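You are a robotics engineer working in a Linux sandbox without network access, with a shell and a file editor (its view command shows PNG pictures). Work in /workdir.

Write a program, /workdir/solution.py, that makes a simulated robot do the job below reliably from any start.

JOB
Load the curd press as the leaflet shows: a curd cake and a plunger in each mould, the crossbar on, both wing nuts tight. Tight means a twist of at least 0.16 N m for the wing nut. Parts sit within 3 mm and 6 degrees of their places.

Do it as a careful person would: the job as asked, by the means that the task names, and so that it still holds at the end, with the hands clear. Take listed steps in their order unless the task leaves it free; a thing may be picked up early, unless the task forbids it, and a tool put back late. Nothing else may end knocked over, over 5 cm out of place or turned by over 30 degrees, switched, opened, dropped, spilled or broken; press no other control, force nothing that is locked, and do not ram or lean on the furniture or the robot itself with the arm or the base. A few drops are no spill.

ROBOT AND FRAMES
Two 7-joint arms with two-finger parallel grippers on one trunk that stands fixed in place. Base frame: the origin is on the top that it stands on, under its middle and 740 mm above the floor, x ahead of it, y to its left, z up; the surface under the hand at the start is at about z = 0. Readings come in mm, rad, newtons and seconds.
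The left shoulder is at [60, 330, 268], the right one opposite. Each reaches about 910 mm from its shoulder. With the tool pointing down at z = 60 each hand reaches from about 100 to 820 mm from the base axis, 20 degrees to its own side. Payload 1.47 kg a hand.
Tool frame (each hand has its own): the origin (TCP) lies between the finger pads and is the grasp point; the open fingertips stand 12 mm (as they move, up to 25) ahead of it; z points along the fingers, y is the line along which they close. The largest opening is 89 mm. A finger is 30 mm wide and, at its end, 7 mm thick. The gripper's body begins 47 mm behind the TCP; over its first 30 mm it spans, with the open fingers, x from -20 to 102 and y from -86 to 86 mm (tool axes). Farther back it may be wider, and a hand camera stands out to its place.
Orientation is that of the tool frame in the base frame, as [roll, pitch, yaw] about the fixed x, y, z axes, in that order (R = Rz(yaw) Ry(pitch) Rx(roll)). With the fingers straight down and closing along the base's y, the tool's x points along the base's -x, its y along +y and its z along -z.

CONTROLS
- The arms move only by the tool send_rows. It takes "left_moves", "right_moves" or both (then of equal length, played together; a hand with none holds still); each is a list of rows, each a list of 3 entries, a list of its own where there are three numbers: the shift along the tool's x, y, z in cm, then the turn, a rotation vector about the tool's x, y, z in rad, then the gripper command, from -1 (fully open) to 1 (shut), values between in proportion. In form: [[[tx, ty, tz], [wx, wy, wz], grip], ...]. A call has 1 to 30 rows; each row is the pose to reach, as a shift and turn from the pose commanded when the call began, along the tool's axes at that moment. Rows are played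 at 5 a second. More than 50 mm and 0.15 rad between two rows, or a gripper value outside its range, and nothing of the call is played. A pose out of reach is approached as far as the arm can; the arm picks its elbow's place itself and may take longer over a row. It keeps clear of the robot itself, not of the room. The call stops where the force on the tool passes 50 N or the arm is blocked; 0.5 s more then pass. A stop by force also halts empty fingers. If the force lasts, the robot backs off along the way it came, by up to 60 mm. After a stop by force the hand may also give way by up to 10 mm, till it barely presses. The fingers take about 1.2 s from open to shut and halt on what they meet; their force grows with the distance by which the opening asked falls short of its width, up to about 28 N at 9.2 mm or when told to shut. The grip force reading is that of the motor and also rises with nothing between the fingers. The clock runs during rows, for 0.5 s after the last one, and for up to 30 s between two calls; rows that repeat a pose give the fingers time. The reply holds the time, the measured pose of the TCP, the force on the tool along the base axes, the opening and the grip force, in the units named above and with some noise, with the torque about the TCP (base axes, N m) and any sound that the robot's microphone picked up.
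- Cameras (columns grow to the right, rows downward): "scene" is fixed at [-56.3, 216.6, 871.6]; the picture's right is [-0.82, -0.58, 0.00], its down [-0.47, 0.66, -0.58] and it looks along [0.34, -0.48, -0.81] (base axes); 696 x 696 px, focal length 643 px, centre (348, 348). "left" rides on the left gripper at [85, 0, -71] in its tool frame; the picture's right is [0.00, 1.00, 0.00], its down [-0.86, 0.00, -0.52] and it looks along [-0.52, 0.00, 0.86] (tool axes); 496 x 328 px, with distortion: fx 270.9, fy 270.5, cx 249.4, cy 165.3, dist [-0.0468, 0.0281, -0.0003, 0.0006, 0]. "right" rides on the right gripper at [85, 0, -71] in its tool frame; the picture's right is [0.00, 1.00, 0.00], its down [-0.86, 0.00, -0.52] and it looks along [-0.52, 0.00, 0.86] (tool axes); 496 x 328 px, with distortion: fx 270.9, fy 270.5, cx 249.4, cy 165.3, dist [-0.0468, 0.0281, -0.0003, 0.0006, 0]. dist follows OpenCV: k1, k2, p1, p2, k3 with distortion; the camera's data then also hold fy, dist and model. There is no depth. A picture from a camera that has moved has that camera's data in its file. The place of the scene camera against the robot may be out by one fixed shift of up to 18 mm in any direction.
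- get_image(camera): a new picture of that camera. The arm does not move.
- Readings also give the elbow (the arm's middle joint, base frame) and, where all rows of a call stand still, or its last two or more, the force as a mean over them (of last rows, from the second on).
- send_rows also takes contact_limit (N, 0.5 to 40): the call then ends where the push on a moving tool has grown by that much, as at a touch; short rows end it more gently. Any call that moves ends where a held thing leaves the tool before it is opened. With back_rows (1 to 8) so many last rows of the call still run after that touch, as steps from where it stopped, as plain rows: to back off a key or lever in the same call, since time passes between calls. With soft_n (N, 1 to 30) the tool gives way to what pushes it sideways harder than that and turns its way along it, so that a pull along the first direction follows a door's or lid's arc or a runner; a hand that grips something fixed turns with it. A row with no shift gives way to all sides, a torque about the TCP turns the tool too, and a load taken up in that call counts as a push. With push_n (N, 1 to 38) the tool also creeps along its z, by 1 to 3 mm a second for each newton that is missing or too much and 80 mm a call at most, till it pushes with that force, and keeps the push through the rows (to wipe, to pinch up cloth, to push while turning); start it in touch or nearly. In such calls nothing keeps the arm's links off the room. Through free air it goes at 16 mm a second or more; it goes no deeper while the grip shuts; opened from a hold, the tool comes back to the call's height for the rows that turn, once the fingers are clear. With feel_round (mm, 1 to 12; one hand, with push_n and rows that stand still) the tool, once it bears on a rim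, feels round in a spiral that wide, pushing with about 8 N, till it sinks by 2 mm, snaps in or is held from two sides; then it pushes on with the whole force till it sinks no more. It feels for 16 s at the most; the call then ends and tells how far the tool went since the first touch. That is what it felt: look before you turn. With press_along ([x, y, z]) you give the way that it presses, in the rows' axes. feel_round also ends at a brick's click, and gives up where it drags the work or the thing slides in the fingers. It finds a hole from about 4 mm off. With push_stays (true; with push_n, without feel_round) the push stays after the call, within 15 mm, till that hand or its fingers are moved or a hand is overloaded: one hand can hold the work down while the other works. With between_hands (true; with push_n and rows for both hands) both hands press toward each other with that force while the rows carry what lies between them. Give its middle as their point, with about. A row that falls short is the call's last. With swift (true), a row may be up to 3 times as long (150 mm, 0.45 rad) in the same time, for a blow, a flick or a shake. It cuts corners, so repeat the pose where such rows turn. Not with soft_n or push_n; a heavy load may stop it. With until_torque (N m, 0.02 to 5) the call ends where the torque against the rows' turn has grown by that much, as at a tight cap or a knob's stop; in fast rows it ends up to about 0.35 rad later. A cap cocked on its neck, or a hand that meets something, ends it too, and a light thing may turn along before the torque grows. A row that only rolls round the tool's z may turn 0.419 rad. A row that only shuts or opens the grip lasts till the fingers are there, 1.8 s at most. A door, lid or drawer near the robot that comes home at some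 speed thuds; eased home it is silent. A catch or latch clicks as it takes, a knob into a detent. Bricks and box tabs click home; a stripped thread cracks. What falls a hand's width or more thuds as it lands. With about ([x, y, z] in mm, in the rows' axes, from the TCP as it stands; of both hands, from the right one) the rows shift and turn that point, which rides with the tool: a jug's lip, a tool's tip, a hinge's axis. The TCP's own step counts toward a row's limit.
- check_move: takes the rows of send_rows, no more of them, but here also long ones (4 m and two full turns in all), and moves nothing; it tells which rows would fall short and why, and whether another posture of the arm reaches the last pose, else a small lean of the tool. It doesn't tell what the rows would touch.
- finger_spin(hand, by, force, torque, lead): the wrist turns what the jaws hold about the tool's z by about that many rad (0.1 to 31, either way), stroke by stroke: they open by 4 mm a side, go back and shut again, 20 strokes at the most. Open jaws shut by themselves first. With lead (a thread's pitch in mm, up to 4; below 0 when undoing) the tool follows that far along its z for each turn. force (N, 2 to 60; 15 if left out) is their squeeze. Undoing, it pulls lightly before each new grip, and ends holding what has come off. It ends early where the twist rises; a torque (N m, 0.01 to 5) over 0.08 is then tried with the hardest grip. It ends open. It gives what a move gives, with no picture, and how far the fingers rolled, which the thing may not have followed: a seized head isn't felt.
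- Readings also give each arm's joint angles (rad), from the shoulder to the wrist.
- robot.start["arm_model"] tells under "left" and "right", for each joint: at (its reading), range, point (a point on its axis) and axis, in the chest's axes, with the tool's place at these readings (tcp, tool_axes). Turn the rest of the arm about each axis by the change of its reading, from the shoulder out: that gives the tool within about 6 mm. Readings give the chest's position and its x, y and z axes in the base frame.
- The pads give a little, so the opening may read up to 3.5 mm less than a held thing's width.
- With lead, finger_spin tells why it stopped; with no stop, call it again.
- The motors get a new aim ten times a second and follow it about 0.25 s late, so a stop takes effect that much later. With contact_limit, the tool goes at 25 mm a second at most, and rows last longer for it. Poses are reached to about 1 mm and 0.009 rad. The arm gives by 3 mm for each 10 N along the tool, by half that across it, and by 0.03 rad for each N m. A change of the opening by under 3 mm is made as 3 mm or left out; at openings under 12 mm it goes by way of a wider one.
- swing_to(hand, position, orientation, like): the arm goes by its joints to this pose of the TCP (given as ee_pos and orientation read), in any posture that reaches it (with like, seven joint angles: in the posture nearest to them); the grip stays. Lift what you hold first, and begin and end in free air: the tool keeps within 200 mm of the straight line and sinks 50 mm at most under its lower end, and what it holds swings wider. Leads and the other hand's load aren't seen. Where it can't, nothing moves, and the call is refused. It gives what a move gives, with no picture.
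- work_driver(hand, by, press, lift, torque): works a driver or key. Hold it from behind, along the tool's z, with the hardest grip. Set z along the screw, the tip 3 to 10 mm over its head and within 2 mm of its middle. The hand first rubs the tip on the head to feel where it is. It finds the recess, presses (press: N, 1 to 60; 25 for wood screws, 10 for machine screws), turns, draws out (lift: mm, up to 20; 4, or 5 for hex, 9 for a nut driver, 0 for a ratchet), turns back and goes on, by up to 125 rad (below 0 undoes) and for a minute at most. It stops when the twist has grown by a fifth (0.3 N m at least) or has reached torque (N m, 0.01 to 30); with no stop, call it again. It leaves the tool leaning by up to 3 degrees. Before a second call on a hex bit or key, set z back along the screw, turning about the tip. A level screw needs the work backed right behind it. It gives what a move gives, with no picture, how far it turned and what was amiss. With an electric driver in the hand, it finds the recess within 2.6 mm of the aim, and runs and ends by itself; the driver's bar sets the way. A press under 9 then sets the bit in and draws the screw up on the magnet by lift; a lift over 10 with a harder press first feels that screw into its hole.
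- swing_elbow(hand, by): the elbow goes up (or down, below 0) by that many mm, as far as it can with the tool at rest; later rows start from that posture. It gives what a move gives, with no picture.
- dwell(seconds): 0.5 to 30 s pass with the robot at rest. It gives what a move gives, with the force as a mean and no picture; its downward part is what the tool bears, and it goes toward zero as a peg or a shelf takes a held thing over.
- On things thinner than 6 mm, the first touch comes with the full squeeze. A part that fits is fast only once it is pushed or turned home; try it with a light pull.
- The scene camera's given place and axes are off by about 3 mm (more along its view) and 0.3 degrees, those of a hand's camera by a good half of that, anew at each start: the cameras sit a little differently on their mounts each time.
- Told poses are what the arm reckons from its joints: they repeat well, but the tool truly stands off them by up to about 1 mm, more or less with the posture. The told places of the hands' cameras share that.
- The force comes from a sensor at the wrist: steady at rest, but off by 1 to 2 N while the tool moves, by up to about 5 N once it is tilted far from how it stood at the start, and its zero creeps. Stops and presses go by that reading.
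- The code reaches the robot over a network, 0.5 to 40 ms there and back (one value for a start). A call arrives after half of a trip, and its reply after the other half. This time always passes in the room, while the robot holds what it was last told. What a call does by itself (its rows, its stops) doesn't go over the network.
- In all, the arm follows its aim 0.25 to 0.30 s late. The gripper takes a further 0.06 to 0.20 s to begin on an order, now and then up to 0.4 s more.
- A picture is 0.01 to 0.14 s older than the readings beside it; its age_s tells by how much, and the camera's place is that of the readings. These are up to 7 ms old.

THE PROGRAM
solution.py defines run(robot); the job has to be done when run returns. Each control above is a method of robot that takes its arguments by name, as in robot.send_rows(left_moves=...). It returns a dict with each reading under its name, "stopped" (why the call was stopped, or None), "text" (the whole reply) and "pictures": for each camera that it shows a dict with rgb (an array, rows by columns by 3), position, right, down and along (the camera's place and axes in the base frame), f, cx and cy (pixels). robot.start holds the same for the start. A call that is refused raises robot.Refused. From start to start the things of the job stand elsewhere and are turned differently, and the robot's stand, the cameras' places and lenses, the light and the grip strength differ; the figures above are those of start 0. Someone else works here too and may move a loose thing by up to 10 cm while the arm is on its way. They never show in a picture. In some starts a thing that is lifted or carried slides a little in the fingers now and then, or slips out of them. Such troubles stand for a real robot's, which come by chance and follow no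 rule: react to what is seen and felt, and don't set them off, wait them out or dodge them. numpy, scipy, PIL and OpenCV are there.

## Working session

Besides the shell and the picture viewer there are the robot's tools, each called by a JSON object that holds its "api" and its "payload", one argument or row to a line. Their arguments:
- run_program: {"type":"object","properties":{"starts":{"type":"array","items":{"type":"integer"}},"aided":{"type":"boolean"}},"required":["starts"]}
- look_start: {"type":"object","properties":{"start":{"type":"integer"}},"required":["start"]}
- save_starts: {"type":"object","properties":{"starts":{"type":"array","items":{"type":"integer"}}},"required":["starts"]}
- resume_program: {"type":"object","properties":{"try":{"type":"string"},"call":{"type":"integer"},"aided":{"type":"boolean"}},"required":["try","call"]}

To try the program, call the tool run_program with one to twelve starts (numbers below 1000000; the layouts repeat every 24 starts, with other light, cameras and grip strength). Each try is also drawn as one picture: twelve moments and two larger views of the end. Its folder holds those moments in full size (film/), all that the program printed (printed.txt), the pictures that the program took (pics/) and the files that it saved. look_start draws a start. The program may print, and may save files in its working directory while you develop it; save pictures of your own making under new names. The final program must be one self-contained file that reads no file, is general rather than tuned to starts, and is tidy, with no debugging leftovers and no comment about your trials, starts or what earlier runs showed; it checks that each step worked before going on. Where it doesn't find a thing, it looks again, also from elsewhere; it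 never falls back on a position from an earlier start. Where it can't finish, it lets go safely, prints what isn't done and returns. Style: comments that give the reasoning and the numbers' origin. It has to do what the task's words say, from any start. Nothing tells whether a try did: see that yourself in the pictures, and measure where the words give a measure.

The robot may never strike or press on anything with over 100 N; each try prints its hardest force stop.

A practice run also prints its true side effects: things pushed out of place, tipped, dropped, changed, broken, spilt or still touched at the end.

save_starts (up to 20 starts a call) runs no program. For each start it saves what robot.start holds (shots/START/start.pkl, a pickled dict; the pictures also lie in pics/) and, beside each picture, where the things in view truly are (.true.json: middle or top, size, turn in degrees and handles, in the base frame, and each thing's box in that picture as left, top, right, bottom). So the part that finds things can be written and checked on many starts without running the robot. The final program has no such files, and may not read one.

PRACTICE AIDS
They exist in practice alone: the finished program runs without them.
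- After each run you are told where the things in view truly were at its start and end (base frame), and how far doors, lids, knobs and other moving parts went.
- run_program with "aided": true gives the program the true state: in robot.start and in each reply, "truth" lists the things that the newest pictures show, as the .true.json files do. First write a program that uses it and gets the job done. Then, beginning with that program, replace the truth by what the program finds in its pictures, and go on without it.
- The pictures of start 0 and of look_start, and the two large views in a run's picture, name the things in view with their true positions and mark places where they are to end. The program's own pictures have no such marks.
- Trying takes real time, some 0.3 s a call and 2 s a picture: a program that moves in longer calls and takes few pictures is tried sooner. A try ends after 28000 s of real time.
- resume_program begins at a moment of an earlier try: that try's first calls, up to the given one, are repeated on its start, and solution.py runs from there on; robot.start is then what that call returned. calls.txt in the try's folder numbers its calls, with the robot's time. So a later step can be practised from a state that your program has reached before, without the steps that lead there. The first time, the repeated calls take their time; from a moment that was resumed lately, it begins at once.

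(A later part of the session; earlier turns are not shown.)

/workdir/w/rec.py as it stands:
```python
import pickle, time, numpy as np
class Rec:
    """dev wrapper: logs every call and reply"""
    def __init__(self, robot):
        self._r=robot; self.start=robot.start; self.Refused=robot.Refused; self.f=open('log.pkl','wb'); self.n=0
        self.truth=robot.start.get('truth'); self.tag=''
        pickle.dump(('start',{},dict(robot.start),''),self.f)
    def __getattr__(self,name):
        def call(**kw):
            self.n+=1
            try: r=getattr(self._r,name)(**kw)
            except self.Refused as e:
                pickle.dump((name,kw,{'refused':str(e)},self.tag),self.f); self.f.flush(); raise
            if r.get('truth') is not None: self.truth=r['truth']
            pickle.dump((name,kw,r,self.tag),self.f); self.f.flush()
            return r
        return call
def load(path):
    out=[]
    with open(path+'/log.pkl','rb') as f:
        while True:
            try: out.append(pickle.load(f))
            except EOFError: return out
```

```bash
cd /workdir && wc -l src/*.py && cat w/build.py && cat w/stub.py && cat w/devrun.py
```

```text
   80 src/a_head.py
  143 src/b_arm.py
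  178 src/c_things.py
  155 src/d_sight.py
  111 src/e_search.py
  278 src/f_motion.py
  595 src/g_job.py
 1540 total
import glob,sys
src=''.join(open(f).read() for f in sorted(glob.glob('/workdir/src/*.py')))
open('/workdir/w/lib.py','w').write(src)
if len(sys.argv)>1 and sys.argv[1]=='final': open('/workdir/solution.py','w').write(src)
import sys; sys.path.insert(0,'/workdir/w')
from devrun import go
def run(robot): go(robot)
import sys,time; sys.path.insert(0,'/workdir/w')
import lib
from lib import *
from rec import Rec
np.set_printoptions(precision=1,suppress=True,linewidth=200)
KIND={'base':'press','mould':'mould','cake':'cake','plunger':'plunger','crossbar':'bar','nut':'nut'}
def go(robot,main=None,verbose=True):
    robot=Rec(robot); t0=time.time(); log=open('dev.txt','w')
    job=Job(robot)
    def say(*a): print(f"[{robot.n} {job.hand.readings['clock']:.0f}s r{time.time()-t0:.0f}]",*a,file=log,flush=True)
    m0=lib.measure
    def measure(thing,pictures,spread,others=(),about=None,mount_spread=(0,)*6):
        who=sys._getframe(1).f_code.co_name; p0=thing.pose.copy()
        sh=m0(thing,pictures,spread,others,about,mount_spread)
        if who!='search':
            s=f"{who} {thing.kind} n{len(pictures)} sh{sh:.2f} {thing.pose[:3,3]} d{(thing.pose-p0)[:3,3]} t{np.degrees(tilt_of(thing.pose)):.1f} y{np.degrees(yaw_of(thing.pose)):.1f}"
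            if robot.truth:
                c=thing.point(.5) if thing.kind!='press' else thing.pose[:3,3]+[0,0,75]
                T=[t for t in robot.truth if KIND.get(t['name'].split()[-1])==thing.kind]
                if T: t=min(T,key=lambda t:np.linalg.norm(c-t['centre'])); s+=f" | err{c-t['centre']} t{t['tilt']} y{t['yaw']}"
            if who=='calibrate': s+=f" mount {pictures[0].mount*[1,1,1,1e3,1e3,1e3]}"
            if who=='see_held': s+=f" w{job.hand.width} inhand{(inverse(job.hand.pose)@thing.pose)[:3,3]}"
            if who=='take' and spread[3]==0 and len(pictures)==1: return sh
            if who!='take' or spread[3]==0 or sh<.6 or tilt_of(thing.pose)>.04: say(s.replace('see_','').replace('[ ','[').replace('  ',' '))
        return sh
    lib.measure=measure
    def wrapm(cls,name,after=None):
        f=getattr(cls,name)
        def g(self,*a,**k):
            old=robot.tag
            if cls is Job: robot.tag=name+(' '+a[0] if a and isinstance(a[0],str) else '')
            try: r=f(self,*a,**k)
            except Trouble as e: say(name,'TROUBLE',e); raise
            finally: robot.tag=old
            if after: after(self,r,*a,**k)
            return r
        setattr(cls,name,g)
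    wrapm(Job,'survey',lambda s,r:say('survey',[(t.kind,t.pose[:3,3].round().tolist(),round(np.degrees(tilt_of(t.pose)))) for t in s.things()]))
    wrapm(Job,'plan',lambda s,r,*a:say('plan',a,r[0].side,r[1].pose[:3,3],'yaw',round(np.degrees(yaw_of(r[4][-1]))),r[3]))
    for n in ('fetch','put','centre_cake','tighten','clear_hand','calibrate'): wrapm(Job,n,lambda s,r,*a,n=n:say(n,'ok'))
    wrapm(Job,'twist',lambda s,r,*a:say('twist',f"{np.degrees(yaw_of(s.hand.pose)):.0f}",r,s.hand.width))
    def ln(s,r,goal,*a,**k):
        if k or r>1: say('line',k,f'short {r:.1f}',s.pose[:3,3],'goal',goal[:3,3],'F',s.reading('contact_force'),(s.readings['stopped'] or '')[:70])
    wrapm(Hand,'line',ln)
    def cl(s,r,c,**k):
        ex=[l for l in r['text'].split('\n') if l.startswith(('heard','stops so'))]
        if ex or 'left the' in (r['stopped'] or ''): say('EVENT',robot.tag,c,ex,(r['stopped'] or '')[:80],s.pose[:3,3],s.width)
    wrapm(Hand,'call',cl)
    wrapm(Hand,'grip_softly',lambda s,r,*a:say('softly',s.width,s.reading('finger_force')))
    (main or Job.work)(job); say('end'); print('clock',job.hand.readings['clock'],'real',round(time.time()-t0))
```

```bash
cd /workdir && cat src/a_head.py src/b_arm.py src/c_things.py
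```

```text
"""Load the curd press: moulds, curd cakes, plungers, crossbar, wing nuts.

Lengths are in mm and angles in rad, in the base frame unless a name says otherwise.
"""
import collections
import contextlib
import functools
import itertools

import cv2
import numpy as np
from scipy import ndimage
from scipy.spatial.transform import Rotation

UP = np.array([0.0, 0.0, 1.0])


def unit(v):
    return v / np.maximum(np.linalg.norm(v, axis=-1, keepdims=True), 1e-9)


def wrap(angle, period=2 * np.pi):
    return (angle + period / 2) % period - period / 2


def turn(rotvec):
    return Rotation.from_rotvec(rotvec).as_matrix()


def turn_about(axis, angle):
    """Rotation matrices about x (0), y (1) or z (2), one for each angle."""
    angle = np.asarray(angle, float)
    i, j = (axis + 1) % 3, (axis + 2) % 3
    rot = np.zeros(angle.shape + (3, 3))
    rot[..., axis, axis] = 1
    rot[..., i, i] = rot[..., j, j] = np.cos(angle)
    rot[..., j, i] = np.sin(angle)
    rot[..., i, j] = -np.sin(angle)
    return rot


def frame(pos=(0, 0, 0), rot=None):
    pose = np.eye(4)
    pose[:3, 3] = pos
    if rot is not None:
        pose[:3, :3] = rot
    return pose


def inverse(pose):
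    return frame(-pose[:3, :3].T @ pose[:3, 3], pose[:3, :3].T)


def carry(pose, points):
    return np.asarray(points) @ pose[:3, :3].T + pose[:3, 3]


def raised(pose, by):
    return frame(by * UP) @ pose


def rolled(pose, angle):
    return pose @ frame(rot=turn_about(2, angle))


def standing(pos, yaw=0.0):
    return frame(pos, turn_about(2, yaw))


def pointing_down(pos, yaw):
    """A tool pose with the fingers down and the tool's x (the camera's side) at the bearing yaw."""
    return frame(pos, turn_about(2, yaw) @ np.diag([1.0, -1.0, -1.0]))


def yaw_of(pose):
    return np.arctan2(pose[1, 0], pose[0, 0])


def tilt_of(pose):
    return np.arccos(min(1.0, abs(pose[2, 2])))


# ---------------------------------------------------------------- the arms' geometry

# robot.start["arm_model"] with all joints at zero, measured from the shoulder: the arm then stands
# upright, joints 1, 3, 5, 7 turn about z and the others about y. The left arm is the right one's mirror image.
PIVOTS = np.array([[0, 0, 0], [0, 0, 0], [0, 0, 293], [52.5, 0, 293],
                   [-25, 0, 635.5], [-25, 0, 635.5], [-101, 0, 732.5]])
TOOL_AT_ZERO = frame((-101, 0, 882.3), np.diag([-1.0, -1.0, 1.0]))

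# The right arm's outline as capsules (link, end, end, radius), measured in pictures of the arm.
LINK_CAPSULES = [
    (0, (0, 0, -260), (0, 0, -113), 48), (1, (0, 0, -113), (0, 0, 0), 48), (1, (0, -8, 0), (0, 60, 0), 52),
    (2, (0, 82, -12), (0, 82, 105), 50), (2, (0, 80, 105), (0, 0, 110), 46), (2, (0, 0, 110), (0, 0, 200), 46),
    (3, (0, 0, 200), (52, 20, 293), 46), (3, (52, 25, 293), (52, -50, 293), 46),
    (4, (52, -70, 293), (-25, -70, 375), 44), (4, (-25, -70, 385), (-25, 0, 385), 42),
    (4, (-25, 0, 385), (-25, 0, 510), 42), (5, (-25, 0, 510), (-25, -60, 625), 40),
    (6, (-25, -55, 635), (-25, 15, 635), 42), (6, (-101, 0, 620), (-101, 0, 715), 44)]
# The same for the hand, in tool axes: body, the box on its back, camera, knuckles and open fingers.
HAND_CAPSULES = [
    ((3, -20, -125), (3, 20, -125), 38), ((4, -25, -78), (4, 25, -78), 34), ((-42, 0, -108), (-42, 0, -90), 20),
    ((55, 0, -110), (93, 0, -82), 20), ((0, 70, -62), (0, 46, -2), 18), ((0, -70, -62), (0, -46, -2), 18)]
# The camera mast between the arms: foot, pole and head.
MAST_CAPSULES = [((0, 0, 20), (0, 0, 50), 42), ((3, 0, 120), (-170, 0, 750), 24), ((-110, 0, 810), (-170, 0, 810), 70)]


def balls(a, b, radius):
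    """A capsule as a row of spheres (x, y, z, radius)."""
    count = int(np.ceil(np.linalg.norm(np.subtract(b, a)) / (0.9 * radius))) + 1
    return np.c_[np.linspace(a, b, count), np.full(count, radius)]


def gap_between(a, b):
    """The least gap between two sets of spheres, for each of the postures along the first axis."""
    pa, pb = a[..., :3], b[..., :3]
    square = (pa ** 2).sum(-1)[..., :, None] + (pb ** 2).sum(-1)[..., None, :] - 2 * pa @ np.swapaxes(pb, -1, -2)
    return (np.sqrt(np.maximum(square, 0)) - a[..., :, None, 3] - b[..., None, :, 3]).min((-1, -2))


MAST = np.vstack([balls(*capsule) for capsule in MAST_CAPSULES])


class Arm:
    """Forward and inverse kinematics of one arm, and the room that it takes up."""

    def __init__(self, side, start):
        model = start["arm_model"][side]
        self.sense = np.array([-1 if side == "left" and i % 2 == 0 else 1 for i in range(7)])
        self.roll = np.eye(7)[6] * self.sense      # the joint motion that rolls the tool about its z
        self.shoulder = np.add(start["chest position"], model["point"][0])
        self.low, self.high = np.transpose(model["range"])
        rows = [(link, ball * (1, self.sense[0], 1, 1)) for link, *shape in LINK_CAPSULES for ball in balls(*shape)]
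        rows += [(7, np.r_[carry(TOOL_AT_ZERO, ball[:3]), ball[3]]) for shape in HAND_CAPSULES for ball in balls(*shape)]
        self.link = np.array([link for link, _ in rows])
        self.shape = np.array([ball for _, ball in rows])

    def links(self, q):
        """Rotation and shift of links 0 to 7 for postures q (n by 7)."""
        q = np.atleast_2d(q) * self.sense
        rots = [np.tile(np.eye(3), (len(q), 1, 1))]
        shifts = [np.tile(self.shoulder, (len(q), 1))]
        for i, pivot in enumerate(PIVOTS):
            rots.append(rots[-1] @ turn_about(1 if i % 2 else 2, q[:, i]))
            shifts.append(shifts[-1] + (rots[-2] - rots[-1]) @ pivot)
        return np.stack(rots, 1), np.stack(shifts, 1)

    def tool(self, q):
        rots, shifts = self.links(q)
        poses = np.tile(np.eye(4), (len(rots), 1, 1))
        poses[:, :3, :3], poses[:, :3, 3] = rots[:, 7], shifts[:, 7]
        return poses @ TOOL_AT_ZERO

    def spheres(self, q):
        rots, shifts = self.links(q)
        centres = np.einsum("nsij,sj->nsi", rots[:, self.link], self.shape[:, :3]) + shifts[:, self.link]
        return np.concatenate([centres, np.broadcast_to(self.shape[:, 3:], centres.shape[:2] + (1,))], -1)

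    def own_gap(self, spheres):
        """The gap from the hand and wrist to the arm's own column and upper arm, and from the arm to the mast."""
        link = self.link
        return np.minimum.reduce([gap_between(spheres[:, link >= 6], spheres[:, link <= 2]),
                                  gap_between(spheres[:, link == 4], spheres[:, link == 0]),
                                  gap_between(spheres[:, link == 7], spheres[:, link == 3]),
                                  gap_between(spheres[:, link >= 3], MAST)])

    def stop_gap(self, q):
        return np.minimum(q - self.low, self.high - q).min(-1)

    def postures(self, pose, step=0.06):
        """All postures that put the tool at pose, with joint 7 tried in steps.

        Joint 7 fixes the wrist's centre, its distance from the shoulder fixes the elbow's bend, and the
        elbow must swivel to where the forearm is square to the axis of joint 6.
        """
        q7 = np.arange(self.low[6], self.high[6], step)
        rot6 = pose[:3, :3] @ TOOL_AT_ZERO[:3, :3].T @ turn_about(2, -q7)
        reach = pose[:3, 3] + rot6 @ (PIVOTS[5] - TOOL_AT_ZERO[:3, 3]) - self.shoulder
        upper, fore = PIVOTS[3], PIVOTS[4] - PIVOTS[3]
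        bend = ((reach ** 2).sum(1) - upper @ upper - fore @ fore) / (2 * np.linalg.norm(upper) * np.linalg.norm(fore))
        q4 = np.arctan2(upper[0], upper[2]) - np.arctan2(fore[0], fore[2]) + np.arccos(np.clip(bend, -1, 1))
        rot4 = turn_about(1, q4)
        line = unit(upper + rot4 @ fore)
        normal = np.cross([0, 1, 0], line)
        way, axis6 = unit(reach), rot6[:, :, 1]
        along = (way * axis6).sum(1)
        aside = axis6 - along[:, None] * way
        swivel = -(rot4[:, :, 2] * line).sum(1) * along / (
            (rot4[:, :, 2] * normal).sum(1) * np.linalg.norm(aside, axis=1) + 1e-12)
        valid = (abs(bend) < 1) & (abs(swivel) < 1)
        cos = np.clip(swivel, -1, 1)[:, None]
        found = []
        for side, flip in itertools.product((1, -1), (1, -1)):
            out = cos * unit(aside) + side * np.sqrt(1 - cos ** 2) * np.cross(way, unit(aside))
            rot3 = np.stack([way, out, np.cross(way, out)], 2) @ np.stack([line, normal, np.cross(line, normal)], 1)
            wrist = np.swapaxes(rot3 @ rot4, 1, 2) @ rot6
            found.append(np.c_[np.arctan2(flip * rot3[:, 1, 2], flip * rot3[:, 0, 2]),
                               flip * np.arccos(np.clip(rot3[:, 2, 2], -1, 1)),
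                               np.arctan2(flip * rot3[:, 2, 1], -flip * rot3[:, 2, 0]), q4,
                               np.arctan2(-wrist[:, 0, 1], wrist[:, 1, 1]),
                               np.arctan2(-wrist[:, 2, 0], wrist[:, 2, 2]), q7][valid] * self.sense)
        q = np.vstack(found)
        return q[self.stop_gap(q) > 0]

    def follow(self, q, poses):
        """Postures (poses by n by 7) that lead from each of q through the poses with the least joint motion,
        and whether each got there."""
        q, path, arrived = np.array(q, float, ndmin=2), [], True
        axes = np.array([[0, i % 2, 1 - i % 2] for i in range(7)]) * self.sense[:, None]
        for pose in poses:
            for _ in range(4):
                rots, shifts = self.links(q)
                tip = rots[:, 7] @ TOOL_AT_ZERO[:3, 3] + shifts[:, 7]
                spin = np.einsum("nkij,kj->nki", rots[:, :7], axes)
                pivot = np.einsum("nkij,kj->nki", rots[:, :7], PIVOTS) + shifts[:, :7]
                # 300 mm, a link's length, makes shifts and turns comparable.
                jac = np.concatenate([np.cross(spin, tip[:, None] - pivot) / 300, spin], 2)
                left = pose[:3, :3] @ np.swapaxes(rots[:, 7] @ TOOL_AT_ZERO[:3, :3], 1, 2)
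                error = np.c_[(pose[:3, 3] - tip) / 300, Rotation.from_matrix(left).as_rotvec()]
                move = jac @ np.linalg.solve(np.swapaxes(jac, 1, 2) @ jac + 1e-4 * np.eye(6), error[..., None])
                q = q + np.clip(move[..., 0], -0.3, 0.3)
            arrived = arrived & (abs(error).max(1) < 0.003)
            path.append(q)
        return np.array(path), arrived


# ---------------------------------------------------------------- the things and the hand as shapes

class Solid:
    """A block, rod or tube that stands upright in pose, for gaps and lines of sight."""

    def __init__(self, pose, half_x, half_y, bottom, top, is_round=False, bore=0):
        self.back = inverse(pose @ frame((0, 0, (bottom + top) / 2)))
        self.half, self.is_round, self.bore = np.array([half_x, half_y, (top - bottom) / 2]), is_round, bore

    def distance(self, points):
        local = carry(self.back, points)
        out = abs(local) - self.half
        if self.is_round:
            radius = np.hypot(local[..., 0], local[..., 1])
            wall = np.maximum(radius - self.half[0], self.bore - radius if self.bore else -np.inf)
            out = np.stack([wall, out[..., 2]], -1)
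        return np.linalg.norm(np.maximum(out, 0), axis=-1) + np.minimum(out.max(-1), 0)

    def hides(self, points, eye):
        """Whether it lies between each point and the eye. It is shrunk so that it just clears its own edges,
        and a ray that only cuts a corner doesn't count, as rims are rounded by up to 3 mm."""
        shrink = 0.15 - np.minimum(self.distance(points), 0)[:, None]
        half, start = self.half - shrink, carry(self.back, points)
        ray = carry(self.back, eye) - start + 1e-9
        cuts = (np.stack([-half, half]) - start) / ray
        enter, leave = np.maximum(cuts.min(0).max(1), 0), np.minimum(cuts.max(0).min(1), 1)
        if self.is_round:
            square = (ray[:, :2] ** 2).sum(1)
            nearest = -(start * ray)[:, :2].sum(1) / square
            miss = ((start + nearest[:, None] * ray)[:, :2] ** 2).sum(1)
            chord = np.sqrt(np.maximum(half[:, 0] ** 2 - miss, 0) / square)
            enter, leave = np.maximum(enter, nearest - chord), np.minimum(leave, nearest + chord)
            widest = miss + square * np.maximum((enter - nearest) ** 2, (leave - nearest) ** 2)
            leave = np.where(widest < (self.bore + 0.15) ** 2, 0, leave)
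        return (leave - enter) * np.linalg.norm(ray, axis=1) > 3.1


def block(half_x, half_y, bottom, top, x=0):
    return x, (half_x, half_y, bottom, top)


def rod(radius, bottom, top, x=0, bore=0):
    return x, (radius, radius, bottom, top, True, bore)


def ring(radius, z, x=0, weight=1.0, bevel=0):
    """An edge is a function that gives its corners as seen from the eye, and a weight for how sharp it is.

    A rounded rim (bevel is its radius, below 0 for a lower rim) shows where it turns away from the eye.
    """
    out = turn_about(2, np.linspace(0, 2 * np.pi, 73))[:, :, 0]

    def corners(eye):
        core = (x, 0, z - bevel) + (radius - abs(bevel)) * out
        view = eye - core
        return core + unit(abs(bevel * view[:, 2:]) * out + bevel * abs((view * out).sum(1, keepdims=True)) * UP) * abs(bevel)
    return corners, weight


def path(corners, weight=1.0):
    return (lambda eye: np.array(corners, float)), weight


def oblong(half_x, half_y, z, weight=1.0):
    return path([(half_x * i, half_y * j, z) for i, j in ((1, 1), (-1, 1), (-1, -1), (1, -1), (1, 1))], weight)


def flanks(low, high, x=0, weight=1.0):
    """The two lines where a rod or cone, given by (radius, z) at its ends, turns away from the eye."""
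    def corners(eye, side):
        slope = (high[0] - low[0]) / (high[1] - low[1])
        reach = (low[0] + slope * (eye[2] - low[1])) / (np.hypot(eye[0] - x, eye[1]) + 1e-9)
        angle = np.arctan2(eye[1], eye[0] - x) + side * np.arccos(np.clip(reach, -1, 1))
        return np.array([(x + r * np.cos(angle), r * np.sin(angle), z) for r, z in (low, high)])
    return [(functools.partial(corners, side=side), weight) for side in (1, -1)]


TRAY_TOP, SEAT_X, POST_X, POST_TOP = 26, 43, 100, 150
HEIGHT = {"press": TRAY_TOP, "leaflet": 0, "mould": 62, "cake": 42, "plunger": 52, "bar": 18, "nut": 21}
WING = np.array([(9.5, 0, 2.8), (15.8, 0, 5), (20.9, 0, 13), (19.6, 0, 20.8), (13, 0, 20.8), (7.6, 0, 11.6)])

# Each thing in its own frame (the middle of its foot, z up), as measured in the hand cameras' pictures.
SOLIDS = {
    "press": [block(125, 60, 0, 22), block(86, 51, 22, TRAY_TOP), rod(4, 22, POST_TOP, POST_X), rod(4, 22, POST_TOP, -POST_X)],
    "mould": [rod(30, 0, 62, bore=27)],
    "cake": [rod(25, 0, 42)],
    "plunger": [rod(26, 0, 9.6), rod(11.4, 9.6, 52)],
    "bar": [block(120, 16, 0, 18)],
    "nut": [rod(9.5, 0, 11), block(4, 1.6, 8, 21, 17), block(4, 1.6, 8, 21, -17)],
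    "leaflet": [block(153, 210, -120, 0)]}
EDGES = {
    "press": [oblong(124.6, 59.5, 21.7), oblong(124.4, 59.3, 1.8, 0.3), oblong(83.6, 49.6, 30.2),
              *[edge for end in (1, -1) for edge in (ring(31.9, 29, end * SEAT_X, 0.4), ring(3, 149.7, end * POST_X, 2),
                                                     *flanks((3.85, 28), (3.85, 149), end * POST_X))]],
    "mould": [ring(29.9, 61.7), ring(26.75, 61.7), ring(30, 0, weight=0.3), *flanks((29.7, 0), (29.7, 62), weight=0.6)],
    "cake": [ring(24.9, 41.6, bevel=3), ring(24.9, 0.6, weight=0.6, bevel=-3), *flanks((25, 3), (25, 39))],
    "plunger": [ring(26.1, 10, bevel=1), ring(25.7, 0, weight=0.5, bevel=-1), ring(11.5, 51.6, bevel=1.5), ring(11.4, 9.5),
                *flanks((11.4, 10), (11.4, 50))],
    "bar": [oblong(119.9, 15.9, 18), oblong(119.8, 15.75, 0.2), ring(4.5, 18, POST_X, 3), ring(4.5, 18, -POST_X, 3)],
    "nut": [ring(4, 11.1, weight=2), ring(8, 11.1), ring(9.5, 0), *flanks((9.3, 0), (7.8, 11), weight=0.5),
            *[path(WING * (end, 1, 1) + (0, face, 0), 0.5) for end in (1, -1) for face in (1.6, -1.6)]],
    "leaflet": [oblong(153, 210, 0)]}


class Thing:
    def __init__(self, kind, pose):
        self.kind, self.pose = kind, pose
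        self.squash = np.ones(3)      # a soft thing's size along its axes, as shares of its size at rest

    def point(self, share):
        """The point on its axis at that share of its height."""
        return carry(self.pose, (0, 0, share * HEIGHT[self.kind]))

    def solids(self):
        return [Solid(self.pose @ frame((x, 0, 0)), *shape) for x, shape in SOLIDS[self.kind]]

    def outline(self, eye, spacing):
        """Points along its edges, as far as it doesn't hide them itself: places and directions (own frame), weights."""
        own_eye, found = carry(inverse(self.pose), eye) / self.squash, []
        for corners, weight in EDGES[self.kind]:
            corners = corners(own_eye)
            steps = np.diff(corners, axis=0)
            ends = np.cumsum(np.linalg.norm(steps, axis=1))
            count = max(int(ends[-1] / spacing), 2 * min(len(steps), 6))
            along = (np.arange(count) + 0.5) * ends[-1] / count
            piece = np.searchsorted(ends, along)
            ways = unit(steps[piece])
            found.append(np.c_[corners[piece + 1] - (ends[piece] - along)[:, None] * ways, ways, np.full(count, weight)])
        found = np.vstack(found)
        found = found[~hidden(found[:, :3], own_eye, Thing(self.kind, np.eye(4)).solids())]
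        return found * np.r_[self.squash, self.squash, 1]


def hidden(points, eye, solids):
    return np.any([np.zeros(len(points), bool)] + [solid.hides(points, eye) for solid in solids], 0)


def solids_of(things):
    return [solid for thing in things for solid in thing.solids()]


def fingertip(opening):
    """How far the fingertips stand ahead of the TCP: they swing on 50 mm links, from 12 (open) to 25."""
    return np.sqrt(50 ** 2 - ((opening - 22) / 2) ** 2) - 25


def skin(xs, ys, zs):
    """Points on a box's faces, 8 mm apart at most."""
    axes = [np.linspace(a, b, int((b - a) / 8) + 2) for a, b in (xs, ys, zs)]
    points = np.stack(np.meshgrid(*axes), -1).reshape(-1, 3)
    return points[((points == points.min(0)) | (points == points.max(0))).any(1)]


def finger_parts(opening):
    """The fingers' tips, shanks and links in tool axes, as measured in pictures of the hand."""
    half, tip = opening / 2, fingertip(opening)
    knuckle = np.array([0, np.interp(opening, (0, 56, 89), (46, 70, 79)), np.interp(opening, (0, 56, 89), (-40, -52, -66))])
    parts = [skin((-15, 15), (half, half + 7), (tip - 10, tip)), skin((-15, 15), (half, half + 12), (tip - 45, tip - 10)),
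             np.vstack([skin((-10, 10), (-7, 7), (-7, 7)) + centre for centre in np.linspace([0, half + 8, tip - 44], knuckle, 4)])]
    return parts + [part * (1, -1, 1) for part in parts]


# The rest of the hand: palm, body, the box on its back, the camera and its bracket.
HAND_SKIN = np.vstack([skin((-22, 31), (-51, 51), (-55, -47)), skin((-31, 36), (-50, 50), (-100, -80)),
                       skin((-57, -32), (-16, 16), (-100, -80)), np.linspace((38, 0, -113), (80, 0, -87), 8),
                       skin((-13, 13), (-12, 12), (-13, 13)) @ turn([0, -0.54, 0]).T + (92, 0, -81)])


def least_gap(points, poses, obstacles):
    """The least gap between points that ride through the poses and the obstacles."""
    points = np.concatenate([carry(pose, points) for pose in poses])
    return min([solid.distance(points).min() for solid in obstacles], default=np.inf)


def hand_gap(poses, opening, obstacles):
    return least_gap(np.vstack([HAND_SKIN, *finger_parts(opening)]), poses, obstacles)
```

```bash
cd /workdir && cat src/d_sight.py
```

```text
# ---------------------------------------------------------------- measuring things in pictures

class Picture:
    """One picture of a hand camera. mount corrects the camera's told place and is shared by all its pictures."""

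    def __init__(self, data, mount, tool, opening, spheres):
        self.data, self.mount, self.tool = data, mount, tool
        self.told = frame(data["position"], Rotation.from_matrix(np.c_[data["right"], data["down"], data["along"]]).as_matrix())
        self.colour = cv2.GaussianBlur(np.asarray(data["rgb"], np.float32), (0, 0), 0.6)
        # Slopes as a share of the local brightness, so that an edge counts the same in light and in shade.
        level = cv2.GaussianBlur(self.colour.mean(2), (0, 0), 3)[..., None] + 25
        self.slope = [cv2.Scharr(self.colour, cv2.CV_32F, *order, scale=1 / 32) / level for order in ((1, 0), (0, 1))]
        self.clear = self.mask(opening, spheres)

    @property
    def camera(self):
        return self.told @ frame(self.mount[:3], turn(self.mount[3:]))

    @property
    def eye(self):
        return self.camera[:3, 3]

    def project(self, points, camera=None):
        local = carry(inverse(self.camera if camera is None else camera), points)
        flat = np.clip(local[..., :2] / np.maximum(local[..., 2:], 1), -3, 3)
        square = (flat ** 2).sum(-1, keepdims=True)
        k1, k2, p1, p2, _ = self.data["dist"]
        bent = flat * (1 + k1 * square + k2 * square ** 2 + 2 * (flat @ (p2, p1))[..., None]) + square * (p2, p1)
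        return bent * (self.data["f"], self.data["fy"]) + (self.data["cx"], self.data["cy"])

    def mask(self, opening, spheres):
        """1 where the picture shows the room, 0 on the fingers, the arms and the picture's border."""
        clear = np.ones(self.colour.shape[:2], np.uint8)
        for part in finger_parts(opening):
            cv2.fillConvexPoly(clear, cv2.convexHull(np.int32(self.project(carry(self.tool, part)))), 0)
        for *centre, radius in spheres:
            way = centre - self.eye
            if way @ self.camera[:3, 2] > 0.5 * np.linalg.norm(way) > 0.6 * radius:
                across = unit(np.cross(way, self.camera[:3, 0]))
                rim = centre + radius * (turn(np.outer(np.arange(12) * np.pi / 6, unit(way))) @ across)
                cv2.fillConvexPoly(clear, cv2.convexHull(np.int32(self.project(rim))), 0)
        return np.float32(cv2.erode(clear, np.ones((7, 7), np.uint8), borderValue=0))

    def shows(self, points):
        return ndimage.map_coordinates(self.clear, self.project(points).T[::-1], order=1) > 0.99


def sample(image, pixels):
    return cv2.remap(image, np.float32(pixels), None, cv2.INTER_LINEAR)


def nudged(pose, by):
    return pose @ frame(by[:3], turn(by[3:]))


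FAINT_EDGE = 0.03     # a slope per pixel, as a share of the brightness, that stands well out of the grain
PROFILE_STEP = 0.5    # pixels


class Trace:
    """A thing's outline laid on one picture, with the strength of edges to either side of each of its points."""

    def __init__(self, thing, picture, others, reach):
        self.picture, eye = picture, picture.eye
        scale = np.linalg.norm(thing.pose[:3, 3] - eye) / picture.data["f"]
        outline = thing.outline(eye, 3 * scale)
        points = carry(thing.pose, outline[:, :3])
        seen = picture.shows(points) & ~hidden(points, eye, others)
        self.share = seen.mean()
        outline, points = outline[seen], points[seen]
        self.points, self.weight = outline[:, :3], outline[:, 6]
        if not len(points):
            return
        self.pixels = picture.project(points)
        way = unit(picture.project(carry(thing.pose, outline[:, :3] + 0.1 * outline[:, 3:6])) - self.pixels)
        self.normal = way[:, ::-1] * (1, -1)
        self.offsets = np.arange(-int(reach / scale) - 4, int(reach / scale) + 4.1, PROFILE_STEP)
        spots = self.pixels[:, None] + self.offsets[:, None] * self.normal[:, None]
        slope = np.stack([sum(sample(image, spots + k * way[:, None]) for k in (-1, 0, 1)) / 3 for image in picture.slope], -1)
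        across, along = (np.sqrt((np.einsum("nscd,nd->nsc", slope, v) ** 2).mean(-1)) for v in (self.normal, way))
        # Only a peak of the slope that runs with the outline is an edge; a parabola gives its place.
        before, after = np.roll(across, 1, 1), np.roll(across, -1, 1)
        peak = (across > before) & (across >= after) & (sample(picture.clear, spots) > 0.99)
        peak[:, [0, -1]] = False
        self.strength = peak * np.tanh(np.maximum(across - 1.5 * along, 0) / FAINT_EDGE) ** 2
        self.steepness = across
        self.place = self.offsets + PROFILE_STEP * peak * (after - before) / (2 * (2 * across - before - after) + 1e-9)

    def shift(self, pose, mount_by=np.zeros(6)):
        """How far each point moves along its normal with the thing at pose."""
        pixels = self.picture.project(carry(pose, self.points), nudged(self.picture.camera, mount_by))
        return ((pixels - self.pixels) * self.normal).sum(1)

    def support(self, shifts, blur):
        """For rows of shifts, the weighted sum of edge strength that the outline then lies on."""
        kernel = np.exp(-0.5 * ((self.offsets[:, None] - self.offsets) / blur) ** 2)
        spread = np.tanh(1.5 * self.strength @ kernel)
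        column = np.clip(np.rint((shifts - self.offsets[0]) / PROFILE_STEP), 0, len(self.offsets) - 1).astype(int)
        return spread[np.arange(len(self.points)), column] @ self.weight

    def match(self, shift, blur):
        """The offset to the likeliest edge for each point, and the trust in it."""
        off = self.place - shift[:, None]
        trust = self.strength * np.exp(-0.5 * (off / blur) ** 2)
        best = (trust * np.sqrt(self.steepness)).argmax(1)[:, None]
        return np.take_along_axis(off, best, 1)[:, 0], np.take_along_axis(trust, best, 1)[:, 0]


def measure(thing, pictures, spread, others=(), about=None, mount_spread=(0,) * 6):
    """Moves thing.pose to where its outline lies on the pictures' edges, and returns the share of it that does.

    spread is how far off the pose may be: shifts along, then turns round the axes of about (by default upright,
    at its top). With mount_spread the camera's mount is corrected as well; that takes pictures from several sides.
    """
    spread = np.r_[spread, mount_spread]
    about = frame(thing.point(1)) if about is None else about
    offset = inverse(about) @ thing.pose
    size = max(abs(x) + max(shape[:4]) for x, shape in SOLIDS[thing.kind])
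    random, found, share, whole = np.random.default_rng(0), np.zeros(12), 0, 0
    for reach, widths in ((2 * max(spread[:3]) + size * max(spread[3:6]), (1, 0.4, 0.16)), (1.5, ())):
        traces = [trace for trace in (Trace(thing, p, others, reach) for p in pictures) if len(trace.points) > 8]
        if not traces:
            return 0
        # The unknowns count in units of their spread, so their prior is the unit matrix.
        slopes = [np.transpose([trace.shift(nudged(about, (found * spread + by)[:6]) @ offset, by[6:])
                                for by in np.diag(spread) / 100]) * 100 for trace in traces]
        step = np.zeros(12)
        for width in widths:
            tries = step + width * random.normal(size=(600, 12)) * (spread > 0) * (np.arange(600) > 0)[:, None]
            scores = sum(trace.support(tries @ slope.T, 0.7 + 0.3 * width * np.sqrt((slope ** 2).sum(1).mean()))
                         for trace, slope in zip(traces, slopes))
            step = tries[(scores / (scores.max() + 1e-9) - 0.005 * (tries ** 2).sum(1)).argmax()]
        slope, weight = np.vstack(slopes), np.concatenate([trace.weight for trace in traces])
        for blur in (2, 1.5, 1.2, 1, 0.8, 0.8):
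            off, trust = np.hstack([trace.match(s @ step, blur) for trace, s in zip(traces, slopes)])
            pull = slope.T * (trust * weight)
            step = step + np.linalg.solve(pull @ slope + np.eye(12), pull @ off - found - step)
        whole = max(whole, weight.sum())      # a pose must not gain by hiding its faint edges
        found, share = found + step, trust @ weight / whole
        thing.pose = nudged(about, (found * spread)[:6]) @ offset
        pictures[0].mount += (step * spread)[6:]
    return share


def measure_likeliest(thing, pictures, guesses, others, about=None):
    """Measure from each guess (pose, spread, doubt), and keep the fit whose share less its doubt is the best."""
    fits = []
    for pose, spread, doubt in guesses:
        thing.pose = pose
        share = measure(thing, pictures, spread, others, about)
        fits.append((share - doubt, share, thing.pose))
    _, share, thing.pose = max(fits, key=lambda fit: fit[0])
    return share
```

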